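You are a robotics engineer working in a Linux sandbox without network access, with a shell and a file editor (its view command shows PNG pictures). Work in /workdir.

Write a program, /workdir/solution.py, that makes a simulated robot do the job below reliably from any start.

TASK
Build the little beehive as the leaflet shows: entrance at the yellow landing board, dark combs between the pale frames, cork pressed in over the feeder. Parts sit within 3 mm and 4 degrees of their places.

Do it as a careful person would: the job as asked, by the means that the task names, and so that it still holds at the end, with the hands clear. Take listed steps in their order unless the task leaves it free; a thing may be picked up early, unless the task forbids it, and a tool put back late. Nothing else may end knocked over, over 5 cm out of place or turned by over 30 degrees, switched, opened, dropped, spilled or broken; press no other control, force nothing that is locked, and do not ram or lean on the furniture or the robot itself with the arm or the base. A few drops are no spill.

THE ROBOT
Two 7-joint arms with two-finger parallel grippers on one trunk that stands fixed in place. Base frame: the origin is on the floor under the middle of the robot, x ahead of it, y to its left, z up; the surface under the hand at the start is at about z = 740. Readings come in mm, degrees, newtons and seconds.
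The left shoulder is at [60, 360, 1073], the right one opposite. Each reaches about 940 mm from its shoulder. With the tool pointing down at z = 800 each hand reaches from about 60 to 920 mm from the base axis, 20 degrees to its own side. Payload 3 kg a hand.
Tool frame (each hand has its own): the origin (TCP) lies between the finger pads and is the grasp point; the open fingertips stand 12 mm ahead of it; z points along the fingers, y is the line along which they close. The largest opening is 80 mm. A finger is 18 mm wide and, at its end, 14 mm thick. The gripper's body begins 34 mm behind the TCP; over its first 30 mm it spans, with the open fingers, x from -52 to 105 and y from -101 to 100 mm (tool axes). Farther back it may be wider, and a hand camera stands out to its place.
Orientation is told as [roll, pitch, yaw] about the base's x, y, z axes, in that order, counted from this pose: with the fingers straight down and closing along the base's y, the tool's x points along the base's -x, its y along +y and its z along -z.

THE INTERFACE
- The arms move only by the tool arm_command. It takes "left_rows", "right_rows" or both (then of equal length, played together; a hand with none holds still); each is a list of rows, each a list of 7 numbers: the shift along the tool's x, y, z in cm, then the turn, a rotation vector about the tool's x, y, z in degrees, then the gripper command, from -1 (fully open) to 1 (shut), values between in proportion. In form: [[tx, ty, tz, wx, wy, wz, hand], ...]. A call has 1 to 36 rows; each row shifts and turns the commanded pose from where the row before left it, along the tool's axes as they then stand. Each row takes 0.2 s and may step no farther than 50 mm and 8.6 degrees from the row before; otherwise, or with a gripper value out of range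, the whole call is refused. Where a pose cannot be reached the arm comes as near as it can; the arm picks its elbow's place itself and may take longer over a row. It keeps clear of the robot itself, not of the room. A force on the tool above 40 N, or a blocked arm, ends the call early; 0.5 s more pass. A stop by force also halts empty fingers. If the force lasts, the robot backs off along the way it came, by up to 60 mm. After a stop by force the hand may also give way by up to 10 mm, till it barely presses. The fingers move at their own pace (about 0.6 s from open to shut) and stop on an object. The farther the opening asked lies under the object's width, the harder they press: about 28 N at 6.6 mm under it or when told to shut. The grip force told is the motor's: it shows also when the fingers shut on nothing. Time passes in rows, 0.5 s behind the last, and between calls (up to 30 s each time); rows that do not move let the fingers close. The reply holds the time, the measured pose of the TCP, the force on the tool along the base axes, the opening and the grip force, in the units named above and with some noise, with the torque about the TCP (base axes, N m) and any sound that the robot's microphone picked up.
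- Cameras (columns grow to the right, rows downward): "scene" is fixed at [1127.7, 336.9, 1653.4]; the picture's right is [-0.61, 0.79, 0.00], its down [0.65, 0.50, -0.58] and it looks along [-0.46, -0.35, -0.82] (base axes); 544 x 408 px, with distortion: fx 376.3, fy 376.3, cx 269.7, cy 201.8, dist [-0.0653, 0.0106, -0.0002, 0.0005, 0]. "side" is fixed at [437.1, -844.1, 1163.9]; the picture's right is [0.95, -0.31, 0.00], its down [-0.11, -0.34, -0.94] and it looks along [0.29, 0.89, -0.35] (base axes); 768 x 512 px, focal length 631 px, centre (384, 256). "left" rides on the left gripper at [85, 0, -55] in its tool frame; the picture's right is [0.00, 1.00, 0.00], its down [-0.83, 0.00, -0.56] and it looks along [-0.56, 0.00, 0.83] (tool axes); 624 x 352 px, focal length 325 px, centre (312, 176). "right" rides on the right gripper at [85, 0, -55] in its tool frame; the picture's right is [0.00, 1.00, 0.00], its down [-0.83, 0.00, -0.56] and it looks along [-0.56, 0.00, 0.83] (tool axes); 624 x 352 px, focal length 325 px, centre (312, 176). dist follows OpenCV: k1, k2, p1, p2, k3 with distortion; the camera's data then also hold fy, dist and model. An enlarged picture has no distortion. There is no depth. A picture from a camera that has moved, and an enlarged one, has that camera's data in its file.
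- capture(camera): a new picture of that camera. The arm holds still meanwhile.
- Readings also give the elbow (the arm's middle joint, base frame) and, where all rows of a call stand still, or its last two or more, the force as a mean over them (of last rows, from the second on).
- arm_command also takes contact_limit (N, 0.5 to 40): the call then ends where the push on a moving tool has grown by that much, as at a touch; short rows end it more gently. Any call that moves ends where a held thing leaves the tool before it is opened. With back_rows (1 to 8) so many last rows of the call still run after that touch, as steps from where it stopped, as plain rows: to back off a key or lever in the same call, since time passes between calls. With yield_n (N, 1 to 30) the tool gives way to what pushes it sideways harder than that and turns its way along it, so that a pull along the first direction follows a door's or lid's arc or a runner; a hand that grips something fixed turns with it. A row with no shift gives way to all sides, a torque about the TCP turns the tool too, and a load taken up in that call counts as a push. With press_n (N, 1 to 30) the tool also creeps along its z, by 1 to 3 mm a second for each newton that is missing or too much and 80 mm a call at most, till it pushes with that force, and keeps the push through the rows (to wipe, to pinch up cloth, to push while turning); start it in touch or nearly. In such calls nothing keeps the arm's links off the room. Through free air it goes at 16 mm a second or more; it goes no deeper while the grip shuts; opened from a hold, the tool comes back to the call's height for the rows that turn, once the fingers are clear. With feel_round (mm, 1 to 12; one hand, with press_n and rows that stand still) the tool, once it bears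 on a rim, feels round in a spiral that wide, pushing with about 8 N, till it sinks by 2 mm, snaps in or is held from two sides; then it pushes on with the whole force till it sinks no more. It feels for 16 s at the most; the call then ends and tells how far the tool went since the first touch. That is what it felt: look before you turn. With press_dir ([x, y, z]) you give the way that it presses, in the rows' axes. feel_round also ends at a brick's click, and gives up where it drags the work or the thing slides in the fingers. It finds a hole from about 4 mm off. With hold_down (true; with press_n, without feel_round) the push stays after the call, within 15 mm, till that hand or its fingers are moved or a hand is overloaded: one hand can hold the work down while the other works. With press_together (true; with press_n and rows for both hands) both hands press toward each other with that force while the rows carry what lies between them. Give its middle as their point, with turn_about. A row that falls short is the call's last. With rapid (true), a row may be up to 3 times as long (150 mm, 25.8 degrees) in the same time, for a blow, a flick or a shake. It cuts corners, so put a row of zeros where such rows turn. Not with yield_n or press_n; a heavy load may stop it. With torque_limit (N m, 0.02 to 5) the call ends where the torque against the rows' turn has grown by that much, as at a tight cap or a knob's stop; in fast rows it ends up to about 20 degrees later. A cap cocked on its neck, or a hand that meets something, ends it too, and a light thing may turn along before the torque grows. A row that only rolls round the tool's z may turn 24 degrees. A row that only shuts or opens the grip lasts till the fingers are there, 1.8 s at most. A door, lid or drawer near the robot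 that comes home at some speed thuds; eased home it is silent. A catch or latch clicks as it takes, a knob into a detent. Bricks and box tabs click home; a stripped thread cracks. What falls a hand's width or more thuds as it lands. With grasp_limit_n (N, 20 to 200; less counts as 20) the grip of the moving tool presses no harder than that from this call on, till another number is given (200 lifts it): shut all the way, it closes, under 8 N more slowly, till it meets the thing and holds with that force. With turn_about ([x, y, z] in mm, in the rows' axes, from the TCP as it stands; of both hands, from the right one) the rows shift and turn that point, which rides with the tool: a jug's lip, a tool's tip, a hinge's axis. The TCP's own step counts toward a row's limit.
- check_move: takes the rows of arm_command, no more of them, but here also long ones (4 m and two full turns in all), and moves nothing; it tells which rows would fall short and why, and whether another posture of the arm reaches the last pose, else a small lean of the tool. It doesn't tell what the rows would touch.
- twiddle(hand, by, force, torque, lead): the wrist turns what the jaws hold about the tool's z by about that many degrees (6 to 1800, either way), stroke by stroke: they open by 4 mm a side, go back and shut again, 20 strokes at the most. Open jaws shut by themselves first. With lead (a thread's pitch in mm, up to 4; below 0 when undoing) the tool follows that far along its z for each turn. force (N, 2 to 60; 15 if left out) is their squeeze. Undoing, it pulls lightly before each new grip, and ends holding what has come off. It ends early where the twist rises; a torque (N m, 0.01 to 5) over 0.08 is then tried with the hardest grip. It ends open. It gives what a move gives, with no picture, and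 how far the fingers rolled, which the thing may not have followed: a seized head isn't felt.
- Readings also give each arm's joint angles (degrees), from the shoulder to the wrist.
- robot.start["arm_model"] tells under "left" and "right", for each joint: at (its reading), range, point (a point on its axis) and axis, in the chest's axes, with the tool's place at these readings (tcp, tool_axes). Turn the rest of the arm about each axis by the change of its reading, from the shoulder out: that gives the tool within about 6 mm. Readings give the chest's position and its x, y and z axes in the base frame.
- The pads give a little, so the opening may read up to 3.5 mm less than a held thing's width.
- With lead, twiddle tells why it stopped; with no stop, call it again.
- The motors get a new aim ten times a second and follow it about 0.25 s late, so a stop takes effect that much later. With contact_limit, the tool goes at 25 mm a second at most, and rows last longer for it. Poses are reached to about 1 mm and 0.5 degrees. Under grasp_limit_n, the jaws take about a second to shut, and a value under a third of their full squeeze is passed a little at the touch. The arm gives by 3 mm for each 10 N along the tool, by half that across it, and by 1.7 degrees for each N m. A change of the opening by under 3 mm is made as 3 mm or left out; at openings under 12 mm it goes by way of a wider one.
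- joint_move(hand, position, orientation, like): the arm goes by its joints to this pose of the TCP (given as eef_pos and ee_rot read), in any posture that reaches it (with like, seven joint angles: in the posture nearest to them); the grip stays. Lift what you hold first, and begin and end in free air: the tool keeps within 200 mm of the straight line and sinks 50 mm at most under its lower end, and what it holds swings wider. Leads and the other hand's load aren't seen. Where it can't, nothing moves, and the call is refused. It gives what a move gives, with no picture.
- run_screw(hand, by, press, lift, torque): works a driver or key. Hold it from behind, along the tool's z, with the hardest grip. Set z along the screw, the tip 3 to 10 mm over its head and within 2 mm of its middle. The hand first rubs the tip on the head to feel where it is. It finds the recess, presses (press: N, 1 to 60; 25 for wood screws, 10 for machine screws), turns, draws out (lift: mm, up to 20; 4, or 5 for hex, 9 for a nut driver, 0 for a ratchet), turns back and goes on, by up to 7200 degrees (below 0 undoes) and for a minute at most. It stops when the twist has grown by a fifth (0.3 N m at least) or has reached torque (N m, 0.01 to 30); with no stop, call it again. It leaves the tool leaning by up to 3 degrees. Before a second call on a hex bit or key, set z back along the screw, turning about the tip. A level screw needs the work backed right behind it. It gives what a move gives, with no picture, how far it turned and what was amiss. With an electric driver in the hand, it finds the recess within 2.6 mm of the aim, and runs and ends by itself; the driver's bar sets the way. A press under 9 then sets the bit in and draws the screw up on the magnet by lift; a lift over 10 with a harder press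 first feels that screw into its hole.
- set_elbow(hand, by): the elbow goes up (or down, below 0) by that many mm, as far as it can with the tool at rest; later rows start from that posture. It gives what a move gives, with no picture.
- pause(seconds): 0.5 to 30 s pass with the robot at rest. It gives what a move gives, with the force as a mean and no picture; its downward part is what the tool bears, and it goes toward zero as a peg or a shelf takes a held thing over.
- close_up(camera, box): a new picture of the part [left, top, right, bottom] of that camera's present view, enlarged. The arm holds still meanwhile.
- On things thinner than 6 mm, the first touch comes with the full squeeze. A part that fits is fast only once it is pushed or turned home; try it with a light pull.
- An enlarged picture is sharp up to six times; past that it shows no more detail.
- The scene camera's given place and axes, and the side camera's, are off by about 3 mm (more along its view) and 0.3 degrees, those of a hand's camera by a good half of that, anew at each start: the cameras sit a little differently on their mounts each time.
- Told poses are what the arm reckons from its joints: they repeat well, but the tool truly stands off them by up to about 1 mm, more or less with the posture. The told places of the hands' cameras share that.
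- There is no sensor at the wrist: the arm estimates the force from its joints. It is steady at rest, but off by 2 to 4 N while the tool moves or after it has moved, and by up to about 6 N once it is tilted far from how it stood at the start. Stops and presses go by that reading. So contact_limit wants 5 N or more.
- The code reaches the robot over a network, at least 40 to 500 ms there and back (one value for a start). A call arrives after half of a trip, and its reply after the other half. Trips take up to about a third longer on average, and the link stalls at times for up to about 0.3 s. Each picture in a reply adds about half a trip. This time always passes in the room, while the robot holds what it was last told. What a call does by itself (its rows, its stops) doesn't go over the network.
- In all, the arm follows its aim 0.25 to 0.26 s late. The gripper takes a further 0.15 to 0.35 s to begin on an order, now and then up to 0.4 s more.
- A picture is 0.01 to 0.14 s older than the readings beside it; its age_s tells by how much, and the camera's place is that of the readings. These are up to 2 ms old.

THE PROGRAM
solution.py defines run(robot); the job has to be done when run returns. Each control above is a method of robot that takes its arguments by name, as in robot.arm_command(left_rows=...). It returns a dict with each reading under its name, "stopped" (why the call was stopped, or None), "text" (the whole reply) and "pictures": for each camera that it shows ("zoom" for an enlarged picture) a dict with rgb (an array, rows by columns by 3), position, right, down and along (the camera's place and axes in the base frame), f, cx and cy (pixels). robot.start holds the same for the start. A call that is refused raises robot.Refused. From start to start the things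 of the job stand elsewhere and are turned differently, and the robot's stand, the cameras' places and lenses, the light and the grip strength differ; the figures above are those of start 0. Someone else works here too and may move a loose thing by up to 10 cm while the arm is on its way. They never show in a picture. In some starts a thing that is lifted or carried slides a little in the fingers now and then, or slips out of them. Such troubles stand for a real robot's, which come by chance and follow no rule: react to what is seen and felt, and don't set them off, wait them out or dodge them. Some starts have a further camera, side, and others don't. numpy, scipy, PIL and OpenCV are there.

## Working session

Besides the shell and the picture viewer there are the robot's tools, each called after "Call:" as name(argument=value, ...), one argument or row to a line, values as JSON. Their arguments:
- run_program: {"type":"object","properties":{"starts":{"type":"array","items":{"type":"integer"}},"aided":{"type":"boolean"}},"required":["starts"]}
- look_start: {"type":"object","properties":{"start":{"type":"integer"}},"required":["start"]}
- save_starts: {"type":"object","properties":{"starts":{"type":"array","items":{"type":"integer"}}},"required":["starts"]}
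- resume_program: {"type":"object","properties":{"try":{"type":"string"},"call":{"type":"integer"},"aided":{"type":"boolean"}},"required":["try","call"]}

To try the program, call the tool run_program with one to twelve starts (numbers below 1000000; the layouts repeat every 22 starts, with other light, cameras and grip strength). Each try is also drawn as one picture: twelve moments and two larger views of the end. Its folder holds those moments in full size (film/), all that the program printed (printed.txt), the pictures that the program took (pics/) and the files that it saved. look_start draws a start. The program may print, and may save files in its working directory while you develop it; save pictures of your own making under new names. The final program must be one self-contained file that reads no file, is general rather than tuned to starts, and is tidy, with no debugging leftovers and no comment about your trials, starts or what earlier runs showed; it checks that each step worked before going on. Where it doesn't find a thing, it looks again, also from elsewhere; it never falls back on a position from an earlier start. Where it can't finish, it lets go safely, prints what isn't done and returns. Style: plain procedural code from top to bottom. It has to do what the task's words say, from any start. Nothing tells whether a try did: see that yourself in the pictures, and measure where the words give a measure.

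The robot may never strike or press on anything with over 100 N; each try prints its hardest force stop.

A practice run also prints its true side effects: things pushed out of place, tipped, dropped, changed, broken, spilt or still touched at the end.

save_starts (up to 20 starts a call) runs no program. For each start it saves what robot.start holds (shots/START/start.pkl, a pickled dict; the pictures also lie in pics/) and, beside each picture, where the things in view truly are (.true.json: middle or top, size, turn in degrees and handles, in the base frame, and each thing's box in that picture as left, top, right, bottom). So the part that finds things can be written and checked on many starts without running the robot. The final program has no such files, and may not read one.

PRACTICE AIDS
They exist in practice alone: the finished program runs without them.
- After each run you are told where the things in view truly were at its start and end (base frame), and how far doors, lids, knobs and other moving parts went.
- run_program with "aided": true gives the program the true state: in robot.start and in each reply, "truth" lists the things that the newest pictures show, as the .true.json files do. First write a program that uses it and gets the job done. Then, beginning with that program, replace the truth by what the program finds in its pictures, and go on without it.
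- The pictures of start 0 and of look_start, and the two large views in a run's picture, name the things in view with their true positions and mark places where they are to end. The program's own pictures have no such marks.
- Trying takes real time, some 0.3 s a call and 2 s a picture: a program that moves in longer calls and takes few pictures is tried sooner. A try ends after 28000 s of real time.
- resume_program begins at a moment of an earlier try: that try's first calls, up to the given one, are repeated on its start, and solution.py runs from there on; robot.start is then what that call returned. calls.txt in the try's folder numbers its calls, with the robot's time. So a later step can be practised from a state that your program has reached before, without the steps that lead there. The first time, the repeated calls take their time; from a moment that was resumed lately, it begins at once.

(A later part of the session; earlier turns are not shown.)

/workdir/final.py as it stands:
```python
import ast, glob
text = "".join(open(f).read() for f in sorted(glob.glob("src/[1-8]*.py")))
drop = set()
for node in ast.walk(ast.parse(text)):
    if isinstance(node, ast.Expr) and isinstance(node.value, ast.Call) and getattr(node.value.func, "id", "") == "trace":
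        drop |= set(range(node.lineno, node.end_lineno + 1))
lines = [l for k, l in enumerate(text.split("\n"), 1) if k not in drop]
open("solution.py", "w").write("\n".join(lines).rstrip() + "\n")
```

```bash
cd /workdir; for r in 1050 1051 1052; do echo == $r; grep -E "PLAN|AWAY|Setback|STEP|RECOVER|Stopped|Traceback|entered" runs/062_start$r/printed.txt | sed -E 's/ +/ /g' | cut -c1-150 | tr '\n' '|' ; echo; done
```

```text
== 1050
PLAN {0: (50, -70, 0), 2: (80, 30, 12), 7: (75, -20, 0), 10: (65, -45, -8)}|#18 STEP cover|#30 STEP floor|AWAY (50, -70, 0) 10|AWAY now [707.88443683 -47.57702767 740. ] -99.69999999999999 29.442053496760877|#66 STEP long wall 2|Setback: the hive has moved|#81 STEP floor|#105 entered [-1.31 1.19 90.62 0.12 -0.11 -0.14]|#111 STEP long wall 1|#130 entered [-0.23 0.77 91.23 -0.12 0.04 -0.24]|AWAY (80, 30, 12) 12|AWAY now [737.69182483 42.54014174 740. ] -87.99965093344073 28.33415537682481|#146 STEP entrance wall|Setback: the hive has moved|#163 STEP floor|#184 entered [-0.67 0.44 90.74 -0.04 -0.13 0.01]|#190 STEP vent wall|#212 entered [ 0.21 -0.06 91.76 -0.11 0.11 0.45]|#218 STEP feeder|#240 entered [ 0.56 0.91 12.39 -0.12 0.49 0.13]|#245 STEP comb 1|#268 entered [ 1. -0.16 12.44 -0.05 0.05 0.13]|#273 STEP comb 2|#297 entered [ 0.27 0.35 12.09 0.02 0.11 0.06]|AWAY (75, -20, 0) 12|AWAY now [739.34861321 -5.51846761 740. ] -99.5 36.66223578164397|#312 STEP pale frame 1|Setback: the hive has moved|#327 STEP floor|#351 entered [ 0.99 0.03 12.29 0.19 -0.14 -0.32]|#356 STEP pale frame 2|#378 entered [-0.37 0.48 11.91 -0.1 0.53 0.19]|#383 STEP cover|AWAY (65, -45, -8) 12|AWAY now [731.13583653 -32.97919706 740. ] -107.8999127334931 44.54982316473843|#417 STEP cork|Setback: the hive has moved|#432 STEP floor|#469 STEP roof|Setback: the roof slipped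 out of the fingers|#478 RECOVER roof|
== 1051
PLAN {0: (50, -70, 0), 2: (80, 30, 12), 7: (75, -20, 0), 10: (65, -45, -8)}|#18 STEP cover|Setback: the cover slipped out of the fingers|#27 RECOVER cover|Setback: the cover slipped out of the fingers|#65 STEP floor|AWAY (50, -70, 0) 7|AWAY now [699.13993641 -61.53772909 740. ] -99.6 29.12855169203135|#101 STEP long wall 2|Setback: the hive has moved|#118 STEP floor|#139 entered [-1.71 1.42 90.95 0.01 -0.45 -0.15]|#145 STEP long wall 1|#166 entered [ 0.22 0.12 90.66 0.12 -0. -0.06]|AWAY (80, 30, 12) 12|AWAY now [743.83277548 10.13898765 740. ] -87.69965093264324 29.10524673834061|#182 STEP entrance wall|Setback: the hive has moved|#197 STEP floor|#218 entered [-0.07 0.46 90.96 0.03 0. 0.1 ]|#224 STEP vent wall|#243 entered [ 0. 0.21 91.26 -0.07 0.34 0.07]|#249 STEP feeder|#273 entered [-0.44 -1.05 12.15 -0.09 0.05 -0.08]|#278 STEP comb 1|#302 entered [ 0.78 -0.53 11.51 -0.36 -0.06 0.26]|#307 STEP comb 2|#329 entered [-0.51 -0.3 12.03 0.19 0.19 0.07]|AWAY (75, -20, 0) 12|AWAY now [740.72110768 -37.89480405 740. ] -99.7999127334931 52.89467940594341|#344 STEP pale frame 1|Setback: the pale frame 1 slipped out of the fingers|#352 RECOVER pale frame 1|Setback: the hive has moved|#383 STEP floor|#408 entered [ 0.77 0.18 11.51 -0.09 -0.19 -0.07]|#413 STEP pale frame 2|#435 entered [ 0.55 -0.42 11.45 -0.11 -0.27 -0.22]|#440 STEP cover|AWAY (65, -45, -8) 12|AWAY now [729.73360093 -63.28035095 740. ] -107.49991273349309 58.36557508700412|#471 STEP cork|Setback: the hive has moved|#490 STEP floor|#522 STEP roof|
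== 1052
PLAN {0: (85, 0, 8), 1: (70, -40, 0), 4: (60, 60, -10), 9: (80, -30, 10), 11: (70, 30, 0)}|#18 STEP cover|#30 STEP floor|AWAY (85, 0, 8) 12|AWAY now [750.77974884 9.28912815 740. ] -92.1 37.66214933075639|#67 STEP long wall 2|Setback: the hive has moved|#84 STEP floor|#105 entered [-1.04 1.16 91.14 0.11 -0.02 -0.08]|AWAY (70, -40, 0) 12|AWAY now [734.69238728 -31.47416343 740. ] -99.1 44.386474000835165|#123 STEP long wall 1|Setback: the hive has moved|#140 STEP floor|#161 entered [ 0.19 0.16 90.76 0.07 -0.09 0.02]|#167 STEP entrance wall|#190 entered [-0.25 0.65 90.2 -0.19 -0.27 0. ]|#196 STEP vent wall|#218 entered [-0.09 -0.56 91.55 0.06 0.3 0.12]|AWAY (60, 60, -10) 12|AWAY now [724.49777643 71.54685756 740. ] -110.30017453314672 51.60136530996806|#236 STEP feeder|Setback: the hive has moved|#251 STEP floor|#278 entered [ 0.51 -1.69 12.3 0.05 -0.22 0.15]|#283 STEP comb 1|#307 entered [-0.04 0.45 11.53 -0.16 0.14 -0.09]|#312 STEP comb 2|#333 entered [ 0.57 0.83 11.6 -0.09 -0.24 -0.15]|#338 STEP pale frame 1|#360 entered [-0.23 -0.21 11.1 -0. 0.32 0.06]|#365 STEP pale frame 2|#387 entered [ 0.34 0.26 11.62 0.12 0.11 -0.04]|AWAY (80, -30, 10) 12|AWAY now [743.58985061 -19.7043336 740. ] -89.10034906735677 42.46438635557763|#402 STEP cover|Setback: the hive has moved|#417 STEP floor|#439 STEP cork|AWAY (70, 30, 0) 12|AWAY now [733.44041219 38.6469836 740. ] -100.29982546685328 33.28996768317427|#482 STEP roof|Setback: the hive has moved|#497 STEP floor|
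```

View /workdir/runs/062_start1050/film.png

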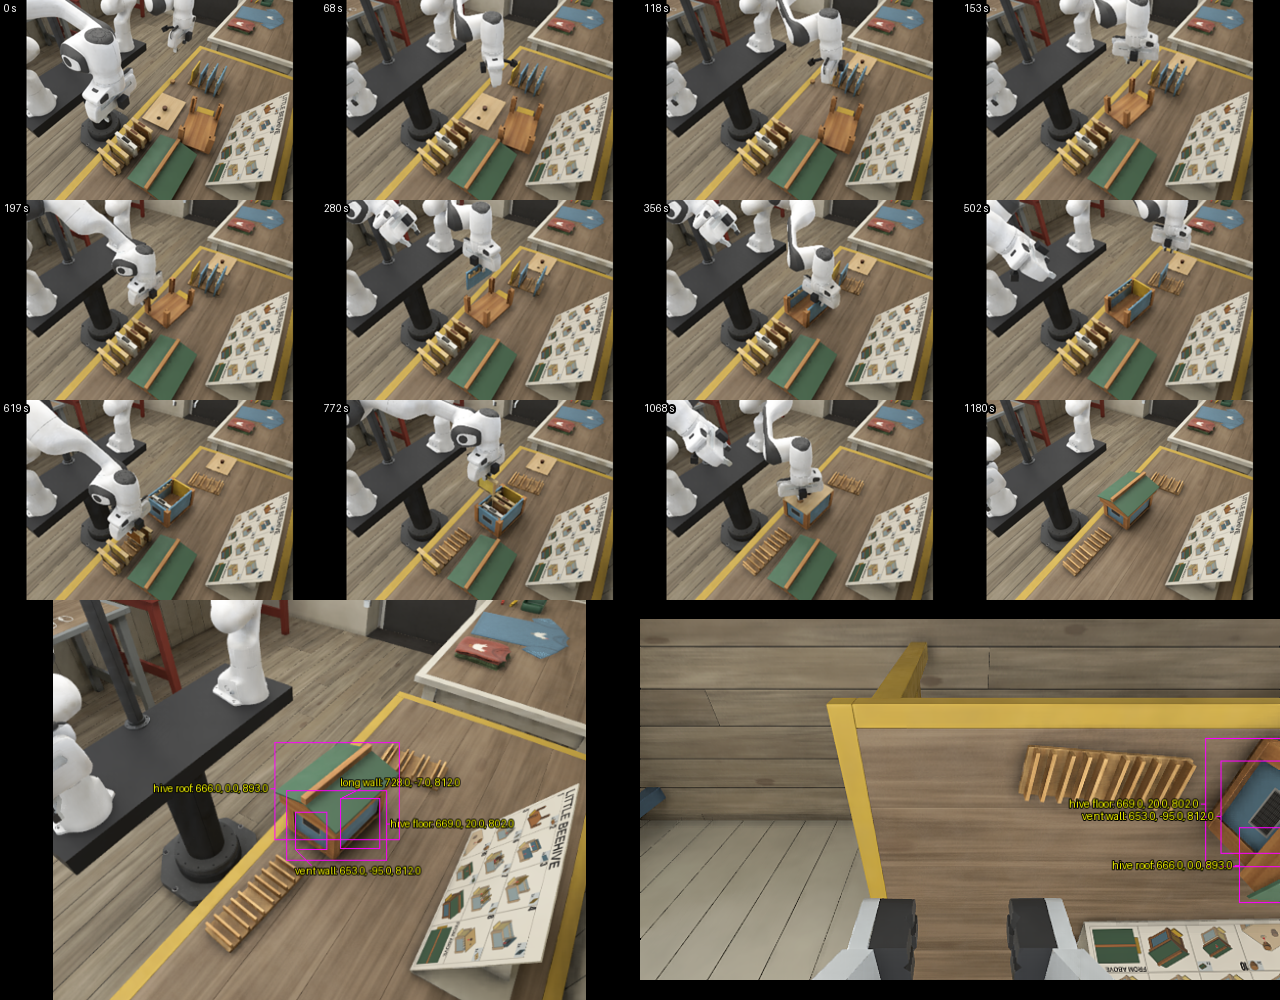

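```bash
cd /workdir && python3 final.py && python3 -c "import solution" && cp solution.py final_063.py && grep -n "trace\|truth" solution.py; awk 'length>130' solution.py | wc -l; python3 -m pyflakes solution.py 2>&1 | head
```

```text
0
python3.13: No module named pyflakes
```

Call:
run_program(
  starts=[98,99,100,101,102,103,104,105,106,107,108,109],
)

```text
start 98: the program ran to its end; ended at 923 s after 384 calls; force stops 0; side effects: none; picture: runs/063_start98/film.png
truly, at the start (base frame, mm): hive floor middle [848.0, 17.0, 802.0], turned -99.0 degrees; long wall middle [803.0, 276.0, 802.0], turned 92.0 degrees; long wall middle [855.0, 278.0, 802.0], turned 92.0 degrees; entrance wall middle [703.0, 272.0, 802.0], turned -88.0 degrees; vent wall middle [755.0, 274.0, 802.0], turned -88.0 degrees; foundation frame middle [630.0, -407.0, 794.0], turned 3.0 degrees; comb frame middle [622.0, -257.0, 794.0], turned 3.0 degrees; comb frame middle [620.0, -207.0, 794.0], turned 3.0 degrees; foundation frame middle [627.0, -357.0, 794.0], turned 3.0 degrees; frame feeder middle [625.0, -307.0, 794.0], turned 3.0 degrees; inner cover middle [631.0, -29.0, 757.0], turned -90.0 degrees; hive roof middle [840.0, -326.0, 780.0], turned -95.0 degrees; cork middle [610.0, 164.0, 752.0], turned -70.0 degrees; slotted stand middle [625.0, -307.0, 754.0], turned 3.0 degrees
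truly, at the end (base frame, mm): hive floor middle [671.0, -1.0, 802.0], turned -100.0 degrees; long wall middle [606.0, -10.0, 812.0], turned -100.0 degrees; long wall middle [729.0, -31.0, 812.0], turned 80.0 degrees; entrance wall middle [683.0, 75.0, 812.0], turned -10.0 degrees; vent wall middle [651.0, -115.0, 812.0], turned -10.0 degrees; foundation frame middle [679.0, 43.0, 812.0], turned -9.0 degrees; comb frame middle [673.0, 12.0, 812.0], turned -10.0 degrees; comb frame middle [667.0, -20.0, 812.0], turned -10.0 degrees; foundation frame middle [662.0, -51.0, 812.0], turned -10.0 degrees; frame feeder middle [657.0, -83.0, 812.0], turned -10.0 degrees; inner cover middle [668.0, -20.0, 876.0], turned -100.0 degrees; hive roof middle [667.0, -20.0, 893.0], turned -100.0 degrees; cork middle [657.0, -83.0, 873.0], turned -79.0 degrees
The hive is built.

start 99: the program ran to its end; ended at 833 s after 398 calls; force stops 0; side effects: none; picture: runs/063_start99/film.png
truly, at the start (base frame, mm): hive floor middle [876.0, -15.0, 802.0], turned -84.0 degrees; long wall middle [794.0, 270.0, 802.0], turned 78.0 degrees; long wall middle [845.0, 259.0, 802.0], turned 78.0 degrees; entrance wall middle [695.0, 290.0, 802.0], turned -102.0 degrees; vent wall middle [746.0, 280.0, 802.0], turned -102.0 degrees; foundation frame middle [620.0, -439.0, 794.0], turned -7.0 degrees; comb frame middle [639.0, -291.0, 794.0], turned -7.0 degrees; comb frame middle [645.0, -241.0, 794.0], turned -7.0 degrees; foundation frame middle [626.0, -390.0, 794.0], turned -7.0 degrees; frame feeder middle [632.0, -340.0, 794.0], turned -7.0 degrees; inner cover middle [644.0, 9.0, 757.0], turned -93.0 degrees; hive roof middle [838.0, -332.0, 780.0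], turned -90.0 degrees; cork middle [628.0, 254.0, 752.0], turned -81.0 degrees; slotted stand middle [632.0, -340.0, 754.0], turned -7.0 degrees; slotted stand middle [772.0, 275.0, 754.0], turned -102.0 degrees
truly, at the end (base frame, mm): hive floor middle [670.0, 27.0, 802.0], turned -100.0 degrees; long wall middle [605.0, 20.0, 812.0], turned -100.0 degrees; long wall middle [728.0, -1.0, 812.0], turned 80.0 degrees; entrance wall middle [683.0, 103.0, 812.0], turned -10.0 degrees; vent wall middle [650.0, -86.0, 812.0], turned -10.0 degrees; foundation frame middle [677.0, 72.0, 812.0], turned -10.0 degrees; comb frame middle [673.0, 41.0, 812.0], turned -10.0 degrees; comb frame middle [667.0, 9.0, 812.0], turned -10.0 degrees; foundation frame middle [662.0, -23.0, 812.0], turned -10.0 degrees; frame feeder middle [656.0, -54.0, 812.0], turned -10.0 degrees; inner cover middle [666.0, 9.0, 876.0], turned -100.0 degrees; hive roof middle [666.0, 9.0, 893.0], turned -100.0 degrees; cork middle [656.0, -54.0, 873.0], turned -96.0 degrees
The hive is built.

start 100: the program ran to its end; ended at 964 s after 396 calls; force stops 0; side effects: none; picture: runs/063_start100/film.png
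truly, at the start (base frame, mm): hive floor middle [858.0, -7.0, 802.0], turned -92.0 degrees; long wall middle [754.0, 282.0, 802.0], turned 93.0 degrees; long wall middle [806.0, 286.0, 802.0], turned 93.0 degrees; entrance wall middle [653.0, 276.0, 802.0], turned -87.0 degrees; vent wall middle [705.0, 279.0, 802.0], turned -87.0 degrees; foundation frame middle [612.0, -356.0, 794.0], turned -5.0 degrees; comb frame middle [623.0, -206.0, 794.0], turned -5.0 degrees; comb frame middle [627.0, -156.0, 794.0], turned -5.0 degrees; foundation frame middle [616.0, -306.0, 794.0], turned -5.0 degrees; frame feeder middle [620.0, -256.0, 794.0], turned -5.0 degrees; inner cover middle [657.0, -6.0, 757.0], turned -90.0 degrees; hive roof middle [831.0, -289.0, 780.0], turned -84.0 degrees; cork middle [594.0, 198.0, 752.0], turned -85.0 degrees; slotted stand middle [731.0, 281.0, 754.0], turned -87.0 degrees; slotted stand middle [620.0, -256.0, 754.0], turned -5.0 degrees
truly, at the end (base frame, mm): hive floor middle [669.0, 28.0, 802.0], turned -100.0 degrees; long wall middle [604.0, 21.0, 812.0], turned -100.0 degrees; long wall middle [727.0, -2.0, 812.0], turned 80.0 degrees; entrance wall middle [683.0, 103.0, 812.0], turned -10.0 degrees; vent wall middle [649.0, -86.0, 812.0], turned -10.0 degrees; foundation frame middle [659.0, -22.0, 812.0], turned -10.0 degrees; comb frame middle [671.0, 41.0, 812.0], turned -10.0 degrees; comb frame middle [666.0, 9.0, 812.0], turned -10.0 degrees; foundation frame middle [677.0, 72.0, 812.0], turned 169.0 degrees; frame feeder middle [655.0, -54.0, 812.0], turned -10.0 degrees; inner cover middle [666.0, 10.0, 876.0], turned -100.0 degrees; hive roof middle [665.0, 10.0, 893.0], turned -100.0 degrees; cork middle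 [655.0, -53.0, 873.0], turned -93.0 degrees
Setback: the cover slipped out of the fingers
The hive is built.

start 101: the program ran to its end; ended at 950 s after 437 calls; force stops 0; side effects: none; picture: runs/063_start101/film.png
truly, at the start (base frame, mm): hive floor middle [873.0, 29.0, 802.0], turned -110.0 degrees; long wall middle [773.0, 300.0, 802.0], turned 97.0 degrees; long wall middle [825.0, 306.0, 802.0], turned 97.0 degrees; entrance wall middle [673.0, 288.0, 802.0], turned -83.0 degrees; vent wall middle [725.0, 294.0, 802.0], turned -83.0 degrees; foundation frame middle [622.0, -398.0, 794.0], turned 2.0 degrees; comb frame middle [617.0, -249.0, 794.0], turned 2.0 degrees; comb frame middle [616.0, -199.0, 794.0], turned 2.0 degrees; foundation frame middle [621.0, -349.0, 794.0], turned 2.0 degrees; frame feeder middle [619.0, -299.0, 794.0], turned 2.0 degrees; inner cover middle [652.0, 47.0, 757.0], turned -93.0 degrees; hive roof middle [831.0, -307.0, 780.0], turned -102.0 degrees; cork middle [579.0, 205.0, 752.0], turned -102.0 degrees; slotted stand middle [619.0, -299.0, 754.0], turned 2.0 degrees; slotted stand middle [751.0, 297.0, 754.0], turned -83.0 degrees
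truly, at the end (base frame, mm): hive floor middle [664.0, 40.0, 802.0], turned -97.0 degrees; long wall middle [600.0, 29.0, 812.0], turned -97.0 degrees; long wall middle [724.0, 13.0, 812.0], turned 83.0 degrees; entrance wall middle [673.0, 116.0, 812.0], turned -7.0 degrees; vent wall middle [649.0, -74.0, 812.0], turned -7.0 degrees; foundation frame middle [670.0, 85.0, 812.0], turned -7.0 degrees; comb frame middle [666.0, 53.0, 812.0], turned -8.0 degrees; comb frame middle [662.0, 22.0, 812.0], turned -8.0 degrees; foundation frame middle [658.0, -11.0, 812.0], turned -7.0 degrees; frame feeder middle [654.0, -43.0, 812.0], turned -8.0 degrees; inner cover middle [661.0, 22.0, 876.0], turned -98.0 degrees; hive roof middle [662.0, 22.0, 893.0], turned -97.0 degrees; cork middle [653.0, -42.0, 873.0], turned -109.0 degrees
Setback: the comb 1 slipped out of the fingers
solution.py:1619: UserWarning: Gimbal lock detected. Setting third angle to zero since it is not possible to uniquely determine all angles.
  reach(robot, side, shift(z=40) @ release, release, release @ shift(z=-50))
The hive is built.

start 102: the program ran to its end; ended at 918 s after 392 calls; force stops 0; side effects: none; picture: runs/063_start102/film.png
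truly, at the start (base frame, mm): hive floor middle [831.0, 35.0, 802.0], turned -86.0 degrees; long wall middle [786.0, 274.0, 802.0], turned 88.0 degrees; long wall middle [838.0, 272.0, 802.0], turned 88.0 degrees; entrance wall middle [686.0, 278.0, 802.0], turned -92.0 degrees; vent wall middle [738.0, 276.0, 802.0], turned -92.0 degrees; foundation frame middle [636.0, -357.0, 794.0], turned 5.0 degrees; comb frame middle [622.0, -208.0, 794.0], turned 5.0 degrees; comb frame middle [617.0, -158.0, 794.0], turned 5.0 degrees; foundation frame middle [631.0, -308.0, 794.0], turned 5.0 degrees; frame feeder middle [627.0, -258.0, 794.0], turned 5.0 degrees; inner cover middle [636.0, 31.0, 757.0], turned -88.0 degrees; hive roof middle [844.0, -245.0, 780.0], turned -89.0 degrees; cork middle [563.0, 195.0, 752.0], turned -90.0 degrees; slotted stand middle [627.0, -258.0, 754.0], turned 5.0 degrees; slotted stand middle [764.0, 275.0, 754.0], turned -92.0 degrees
truly, at the end (base frame, mm): hive floor middle [650.0, 40.0, 802.0], turned -100.0 degrees; long wall middle [585.0, 32.0, 812.0], turned -100.0 degrees; long wall middle [709.0, 10.0, 812.0], turned 80.0 degrees; entrance wall middle [663.0, 115.0, 812.0], turned -10.0 degrees; vent wall middle [631.0, -74.0, 812.0], turned -10.0 degrees; foundation frame middle [658.0, 84.0, 812.0], turned 170.0 degrees; comb frame middle [648.0, 21.0, 812.0], turned -10.0 degrees; comb frame middle [653.0, 53.0, 812.0], turned -10.0 degrees; foundation frame middle [642.0, -11.0, 812.0], turned -10.0 degrees; frame feeder middle [636.0, -42.0, 812.0], turned -10.0 degrees; inner cover middle [646.0, 22.0, 876.0], turned -100.0 degrees; hive roof middle [646.0, 21.0, 893.0], turned -100.0 degrees; cork middle [636.0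, -41.0, 873.0], turned -101.0 degrees
The hive is built.

start 103: the program ran to its end; ended at 890 s after 399 calls; force stops 0; side effects: none; picture: runs/063_start103/film.png
truly, at the start (base frame, mm): hive floor middle [835.0, 33.0, 802.0], turned -97.0 degrees; long wall middle [810.0, 290.0, 802.0], turned 105.0 degrees; long wall middle [860.0, 303.0, 802.0], turned 105.0 degrees; entrance wall middle [713.0, 263.0, 802.0], turned -75.0 degrees; vent wall middle [763.0, 277.0, 802.0], turned -75.0 degrees; foundation frame middle [639.0, -435.0, 794.0], turned -2.0 degrees; comb frame middle [645.0, -285.0, 794.0], turned -2.0 degrees; comb frame middle [647.0, -235.0, 794.0], turned -2.0 degrees; foundation frame middle [641.0, -385.0, 794.0], turned -2.0 degrees; frame feeder middle [643.0, -335.0, 794.0], turned -2.0 degrees; inner cover middle [642.0, 48.0, 757.0], turned -87.0 degrees; hive roof middle [859.0, -260.0, 780.0], turned -87.0 degrees; cork middle [614.0, 207.0, 752.0], turned -93.0 degrees; slotted stand middle [643.0, -335.0, 754.0], turned -2.0 degrees
truly, at the end (base frame, mm): hive floor middle [672.0, 27.0, 802.0], turned -100.0 degrees; long wall middle [607.0, 18.0, 812.0], turned -100.0 degrees; long wall middle [730.0, -3.0, 812.0], turned 80.0 degrees; entrance wall middle [685.0, 102.0, 812.0], turned -10.0 degrees; vent wall middle [652.0, -87.0, 812.0], turned -10.0 degrees; foundation frame middle [663.0, -24.0, 812.0], turned -10.0 degrees; comb frame middle [669.0, 7.0, 812.0], turned -10.0 degrees; comb frame middle [674.0, 39.0, 812.0], turned -10.0 degrees; foundation frame middle [680.0, 70.0, 812.0], turned -10.0 degrees; frame feeder middle [657.0, -55.0, 812.0], turned -9.0 degrees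; inner cover middle [668.0, 7.0, 876.0], turned -100.0 degrees; hive roof middle [669.0, 8.0, 893.0], turned -100.0 degrees; cork middle [658.0, -56.0, 873.0], turned -125.0 degrees
The hive is built.

start 104: the program ran to its end; ended at 810 s after 384 calls; force stops 0; side effects: none; picture: runs/063_start104/film.png
truly, at the start (base frame, mm): hive floor middle [859.0, -12.0, 802.0], turned -80.0 degrees; long wall middle [773.0, 308.0, 802.0], turned 94.0 degrees; long wall middle [825.0, 311.0, 802.0], turned 94.0 degrees; entrance wall middle [673.0, 301.0, 802.0], turned -86.0 degrees; vent wall middle [725.0, 305.0, 802.0], turned -86.0 degrees; foundation frame middle [630.0, -403.0, 794.0], turned -5.0 degrees; comb frame middle [643.0, -254.0, 794.0], turned -5.0 degrees; comb frame middle [648.0, -204.0, 794.0], turned -5.0 degrees; foundation frame middle [634.0, -354.0, 794.0], turned -5.0 degrees; frame feeder middle [639.0, -304.0, 794.0], turned -5.0 degrees; inner cover middle [652.0, -11.0, 757.0], turned -87.0 degrees; hive roof middle [820.0, -290.0, 780.0], turned -90.0 degrees; cork middle [575.0, 202.0, 752.0], turned -68.0 degrees; slotted stand middle [639.0, -304.0, 754.0], turned -5.0 degrees; slotted stand middle [751.0, 306.0, 754.0], turned -86.0 degrees
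truly, at the end (base frame, mm): hive floor middle [671.0, 29.0, 802.0], turned -100.0 degrees; long wall middle [606.0, 22.0, 812.0], turned -100.0 degrees; long wall middle [730.0, 0.0, 812.0], turned 80.0 degrees; entrance wall middle [685.0, 105.0, 812.0], turned -10.0 degrees; vent wall middle [651.0, -84.0, 812.0], turned -10.0 degrees; foundation frame middle [679.0, 74.0, 812.0], turned 170.0 degrees; comb frame middle [667.0, 11.0, 812.0], turned -10.0 degrees; comb frame middle [674.0, 42.0, 812.0], turned -10.0 degrees; foundation frame middle [663.0, -21.0, 812.0], turned -10.0 degrees; frame feeder middle [656.0, -53.0, 812.0], turned -10.0 degrees; inner cover middle [669.0, 10.0, 876.0], turned -100.0 degrees; hive roof middle [667.0, 10.0, 893.0], turned -100.0 degrees; cork middle [657.0, -53.0, 873.0], turned -77.0 degrees
The hive is built.

start 105: the program ran to its end; ended at 884 s after 388 calls; force stops 0; side effects: none; picture: runs/063_start105/film.png
truly, at the start (base frame, mm): hive floor middle [875.0, 1.0, 802.0], turned -78.0 degrees; long wall middle [773.0, 293.0, 802.0], turned 78.0 degrees; long wall middle [824.0, 282.0, 802.0], turned 78.0 degrees; entrance wall middle [675.0, 315.0, 802.0], turned -102.0 degrees; vent wall middle [726.0, 304.0, 802.0], turned -102.0 degrees; foundation frame middle [628.0, -394.0, 794.0], turned -1.0 degrees; comb frame middle [632.0, -244.0, 794.0], turned -1.0 degrees; comb frame middle [633.0, -194.0, 794.0], turned -1.0 degrees; foundation frame middle [629.0, -344.0, 794.0], turned -1.0 degrees; frame feeder middle [630.0, -294.0, 794.0], turned -1.0 degrees; inner cover middle [646.0, -12.0, 757.0], turned -79.0 degrees; hive roof middle [823.0, -331.0, 780.0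], turned -90.0 degrees; cork middle [656.0, 182.0, 752.0], turned -98.0 degrees; slotted stand middle [630.0, -294.0, 754.0], turned -1.0 degrees; slotted stand middle [751.0, 298.0, 754.0], turned -102.0 degrees
truly, at the end (base frame, mm): hive floor middle [667.0, -2.0, 802.0], turned -100.0 degrees; long wall middle [602.0, -11.0, 812.0], turned -100.0 degrees; long wall middle [726.0, -32.0, 812.0], turned 80.0 degrees; entrance wall middle [680.0, 73.0, 812.0], turned -10.0 degrees; vent wall middle [647.0, -116.0, 812.0], turned -10.0 degrees; foundation frame middle [676.0, 42.0, 812.0], turned -10.0 degrees; comb frame middle [664.0, -21.0, 812.0], turned -10.0 degrees; comb frame middle [669.0, 10.0, 812.0], turned -10.0 degrees; foundation frame middle [658.0, -53.0, 812.0], turned -10.0 degrees; frame feeder middle [653.0, -85.0, 812.0], turned -10.0 degrees; inner cover middle [664.0, -21.0, 876.0], turned -100.0 degrees; hive roof middle [664.0, -21.0, 893.0], turned -100.0 degrees; cork middle [653.0, -84.0, 873.0], turned -104.0 degrees
The hive is built.

start 106: the program ran to its end; ended at 853 s after 397 calls; force stops 0; side effects: none; picture: runs/063_start106/film.png
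truly, at the start (base frame, mm): hive floor middle [857.0, 0.0, 802.0], turned -89.0 degrees; long wall middle [767.0, 312.0, 802.0], turned 88.0 degrees; long wall middle [819.0, 310.0, 802.0], turned 88.0 degrees; entrance wall middle [667.0, 315.0, 802.0], turned -92.0 degrees; vent wall middle [719.0, 313.0, 802.0], turned -92.0 degrees; foundation frame middle [639.0, -375.0, 794.0], turned 2.0 degrees; comb frame middle [634.0, -225.0, 794.0], turned 2.0 degrees; comb frame middle [632.0, -175.0, 794.0], turned 2.0 degrees; foundation frame middle [637.0, -325.0, 794.0], turned 2.0 degrees; frame feeder middle [635.0, -275.0, 794.0], turned 2.0 degrees; inner cover middle [664.0, 2.0, 757.0], turned -78.0 degrees; hive roof middle [812.0, -306.0, 780.0], turned -90.0 degrees; cork middle [593.0, 236.0, 752.0], turned -62.0 degrees; slotted stand middle [635.0, -275.0, 754.0], turned 2.0 degrees; slotted stand middle [745.0, 312.0, 754.0], turned -92.0 degrees
truly, at the end (base frame, mm): hive floor middle [668.0, 28.0, 802.0], turned -100.0 degrees; long wall middle [603.0, 20.0, 812.0], turned -100.0 degrees; long wall middle [726.0, -2.0, 812.0], turned 80.0 degrees; entrance wall middle [680.0, 104.0, 812.0], turned -10.0 degrees; vent wall middle [648.0, -86.0, 812.0], turned -10.0 degrees; foundation frame middle [675.0, 73.0, 812.0], turned -10.0 degrees; comb frame middle [670.0, 41.0, 812.0], turned -10.0 degrees; comb frame middle [665.0, 9.0, 812.0], turned -10.0 degrees; foundation frame middle [659.0, -22.0, 812.0], turned -10.0 degrees; frame feeder middle [654.0, -54.0, 812.0], turned -10.0 degrees; inner cover middle [665.0, 9.0, 876.0], turned -100.0 degrees; hive roof middle [664.0, 9.0, 893.0], turned -100.0 degrees; cork middle [654.0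, -54.0, 873.0], turned -97.0 degrees
Setback: the roof slipped out of the fingers
The hive is built.

start 107: the program ran to its end; ended at 119 s after 30 calls; force stops 0; side effects: none; picture: runs/063_start107/film.png
truly, at the start (base frame, mm): hive floor middle [868.0, 5.0, 802.0], turned -74.0 degrees; long wall middle [715.0, 311.0, 802.0], turned 76.0 degrees; long wall middle [765.0, 298.0, 802.0], turned 76.0 degrees; entrance wall middle [617.0, 335.0, 802.0], turned -104.0 degrees; vent wall middle [668.0, 323.0, 802.0], turned -104.0 degrees; foundation frame middle [616.0, -410.0, 794.0], turned -3.0 degrees; comb frame middle [625.0, -260.0, 794.0], turned -3.0 degrees; comb frame middle [628.0, -210.0, 794.0], turned -3.0 degrees; foundation frame middle [619.0, -360.0, 794.0], turned -3.0 degrees; frame feeder middle [622.0, -310.0, 794.0], turned -3.0 degrees; inner cover middle [646.0, -2.0, 757.0], turned -83.0 degrees; hive roof middle [828.0, -317.0, 780.0], turned -93.0 degrees; cork middle [601.0, 195.0, 752.0], turned -118.0 degrees; slotted stand middle [693.0, 316.0, 754.0], turned -104.0 degrees; slotted stand middle [622.0, -310.0, 754.0], turned -3.0 degrees
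truly, at the end (base frame, mm): hive floor middle [868.0, 5.0, 802.0], turned -74.0 degrees; long wall middle [715.0, 311.0, 802.0], turned 76.0 degrees; long wall middle [765.0, 298.0, 802.0], turned 76.0 degrees; entrance wall middle [617.0, 335.0, 802.0], turned -104.0 degrees; vent wall middle [668.0, 323.0, 802.0], turned -104.0 degrees; foundation frame middle [616.0, -410.0, 794.0], turned -3.0 degrees; comb frame middle [625.0, -260.0, 794.0], turned -3.0 degrees; comb frame middle [628.0, -210.0, 794.0], turned -3.0 degrees; foundation frame middle [619.0, -360.0, 794.0], turned -3.0 degrees; frame feeder middle [622.0, -310.0, 794.0], turned -3.0 degrees; inner cover middle [646.0, -2.0, 757.0], turned -83.0 degrees; hive roof middle [828.0, -317.0, 780.0], turned -93.0 degrees; cork middle [601.0, 195.0, 752.0], turned -118.0 degrees
Stopped: not found: roof, feeder, comb 1, comb 2, pale frame 1, pale frame 2
Not fitted: long wall 1, long wall 2, entrance wall, vent wall, feeder, comb 1, comb 2, pale frame 1, pale frame 2, cover, cork, roof

start 108: the program ran to its end; ended at 891 s after 400 calls; force stops 0; side effects: none; picture: runs/063_start108/film.png
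truly, at the start (base frame, mm): hive floor middle [863.0, -11.0, 802.0], turned -91.0 degrees; long wall middle [811.0, 290.0, 802.0], turned 95.0 degrees; long wall middle [863.0, 295.0, 802.0], turned 95.0 degrees; entrance wall middle [711.0, 282.0, 802.0], turned -85.0 degrees; vent wall middle [763.0, 286.0, 802.0], turned -85.0 degrees; foundation frame middle [626.0, -378.0, 794.0], turned 0.0 degrees; comb frame middle [627.0, -228.0, 794.0], turned 0.0 degrees; comb frame middle [627.0, -178.0, 794.0], turned 0.0 degrees; foundation frame middle [626.0, -328.0, 794.0], turned 0.0 degrees; frame feeder middle [626.0, -278.0, 794.0], turned 0.0 degrees; inner cover middle [654.0, 12.0, 757.0], turned -82.0 degrees; hive roof middle [807.0, -283.0, 780.0], turned -91.0 degrees; cork middle [627.0, 175.0, 752.0], turned -109.0 degrees; slotted stand middle [626.0, -278.0, 754.0], turned 0.0 degrees; slotted stand middle [789.0, 288.0, 754.0], turned -85.0 degrees
truly, at the end (base frame, mm): hive floor middle [693.0, 19.0, 802.0], turned -100.0 degrees; long wall middle [628.0, 10.0, 812.0], turned -100.0 degrees; long wall middle [751.0, -11.0, 812.0], turned 80.0 degrees; entrance wall middle [705.0, 95.0, 812.0], turned -10.0 degrees; vent wall middle [673.0, -94.0, 812.0], turned -10.0 degrees; foundation frame middle [701.0, 63.0, 812.0], turned -10.0 degrees; comb frame middle [695.0, 32.0, 812.0], turned -10.0 degrees; comb frame middle [690.0, -1.0, 812.0], turned -10.0 degrees; foundation frame middle [685.0, -32.0, 812.0], turned -10.0 degrees; frame feeder middle [678.0, -64.0, 812.0], turned -10.0 degrees; inner cover middle [690.0, 0.0, 876.0], turned -100.0 degrees; hive roof middle [689.0, 0.0, 893.0], turned -100.0 degrees; cork middle [679.0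, -63.0, 873.0], turned -122.0 degrees
Setback: the comb 2 slipped out of the fingers
The hive is built.

start 109: the program ran to its end; ended at 805 s after 389 calls; force stops 0; side effects: none; picture: runs/063_start109/film.png
truly, at the start (base frame, mm): hive floor middle [881.0, 12.0, 802.0], turned -97.0 degrees; long wall middle [804.0, 336.0, 802.0], turned 90.0 degrees; long wall middle [856.0, 336.0, 802.0], turned 90.0 degrees; entrance wall middle [703.0, 336.0, 802.0], turned -90.0 degrees; vent wall middle [755.0, 336.0, 802.0], turned -90.0 degrees; foundation frame middle [622.0, -364.0, 794.0], turned 1.0 degrees; comb frame middle [619.0, -214.0, 794.0], turned 1.0 degrees; comb frame middle [618.0, -164.0, 794.0], turned 1.0 degrees; foundation frame middle [621.0, -314.0, 794.0], turned 1.0 degrees; frame feeder middle [620.0, -264.0, 794.0], turned 1.0 degrees; inner cover middle [693.0, -6.0, 757.0], turned -88.0 degrees; hive roof middle [860.0, -308.0, 780.0], turned -87.0 degrees; cork middle [572.0, 147.0, 752.0], turned -96.0 degrees; slotted stand middle [620.0, -264.0, 754.0], turned 1.0 degrees; slotted stand middle [781.0, 336.0, 754.0], turned -90.0 degrees
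truly, at the end (base frame, mm): hive floor middle [692.0, 24.0, 802.0], turned -99.0 degrees; long wall middle [627.0, 14.0, 812.0], turned -99.0 degrees; long wall middle [751.0, -6.0, 812.0], turned 81.0 degrees; entrance wall middle [705.0, 99.0, 812.0], turned -9.0 degrees; vent wall middle [674.0, -90.0, 812.0], turned -9.0 degrees; foundation frame middle [699.0, 68.0, 812.0], turned -9.0 degrees; comb frame middle [694.0, 36.0, 812.0], turned -9.0 degrees; comb frame middle [689.0, 4.0, 812.0], turned -9.0 degrees; foundation frame middle [683.0, -27.0, 812.0], turned -10.0 degrees; frame feeder middle [680.0, -59.0, 812.0], turned -9.0 degrees; inner cover middle [689.0, 5.0, 876.0], turned -100.0 degrees; hive roof middle [688.0, 4.0, 893.0], turned -99.0 degrees; cork middle [678.0, -59.0, 873.0], turned -109.0 degrees
The hive is built.
```

```bash
cd /workdir; ls runs/063_start107/pics | head -50; cat tile.py
```

```text
000_left.json
000_left.png
000_right.json
000_right.png
000_scene.json
000_scene.png
000_side.json
000_side.png
004_right.json
004_right.png
006_right.json
006_right.png
009_right.json
009_right.png
011_right.json
011_right.png
014_right.json
014_right.png
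016_right.json
016_right.png
019_right.json
019_right.png
021_right.json
021_right.png
024_right.json
024_right.png
026_right.json
026_right.png
029_right.json
029_right.png
031_right.json
031_right.png
034_right.json
034_right.png
036_right.json
036_right.png
import sys,cv2,numpy as np,glob
# tile.py RUN out cols scale id...
run,out,cols,scale=sys.argv[1],sys.argv[2],int(sys.argv[3]),float(sys.argv[4])
ims=[]
for i in sys.argv[5:]:
    f=sorted(glob.glob(f'runs/{run}/pics/{int(i):03d}_*.png'))[0]
    im=cv2.imread(f); im=cv2.resize(im,(int(624*scale),int(352*scale)),interpolation=cv2.INTER_CUBIC)
    cv2.putText(im,f.split('/')[-1][:-4],(5,16),0,0.5,(0,0,255),1); ims.append(im)
while len(ims)%cols: ims.append(np.zeros_like(ims[0]))
cv2.imwrite(f'v/{out}.png',np.vstack([np.hstack(ims[k:k+cols]) for k in range(0,len(ims),cols)]))
```

```bash
cd /workdir && python3 tile.py 063_start107 a 2 1 4 6 9 11 14 16 && python3 - <<'EOF'
import cv2, numpy as np
ims=[cv2.resize(cv2.imread(f'/workdir/runs/063_start107/pics/000_{c}.png'),(624,400)) for c in ('left','right','scene','side')]
cv2.imwrite('/workdir/v/b.png',np.vstack([np.hstack(ims[:2]),np.hstack(ims[2:])]))
EOF
cat runs/063_start107/pics/004_right.json
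```

```text
{"position": [523.4, -130.5, 1250.0], "right": [-0.0005, 1.0, 0.0005], "down": [0.8635, 0.0002, 0.5042], "along": [0.5042, 0.0006, -0.8636], "f": 325.2, "cx": 312.0, "cy": 176.0, "age_s": 0.133}
```

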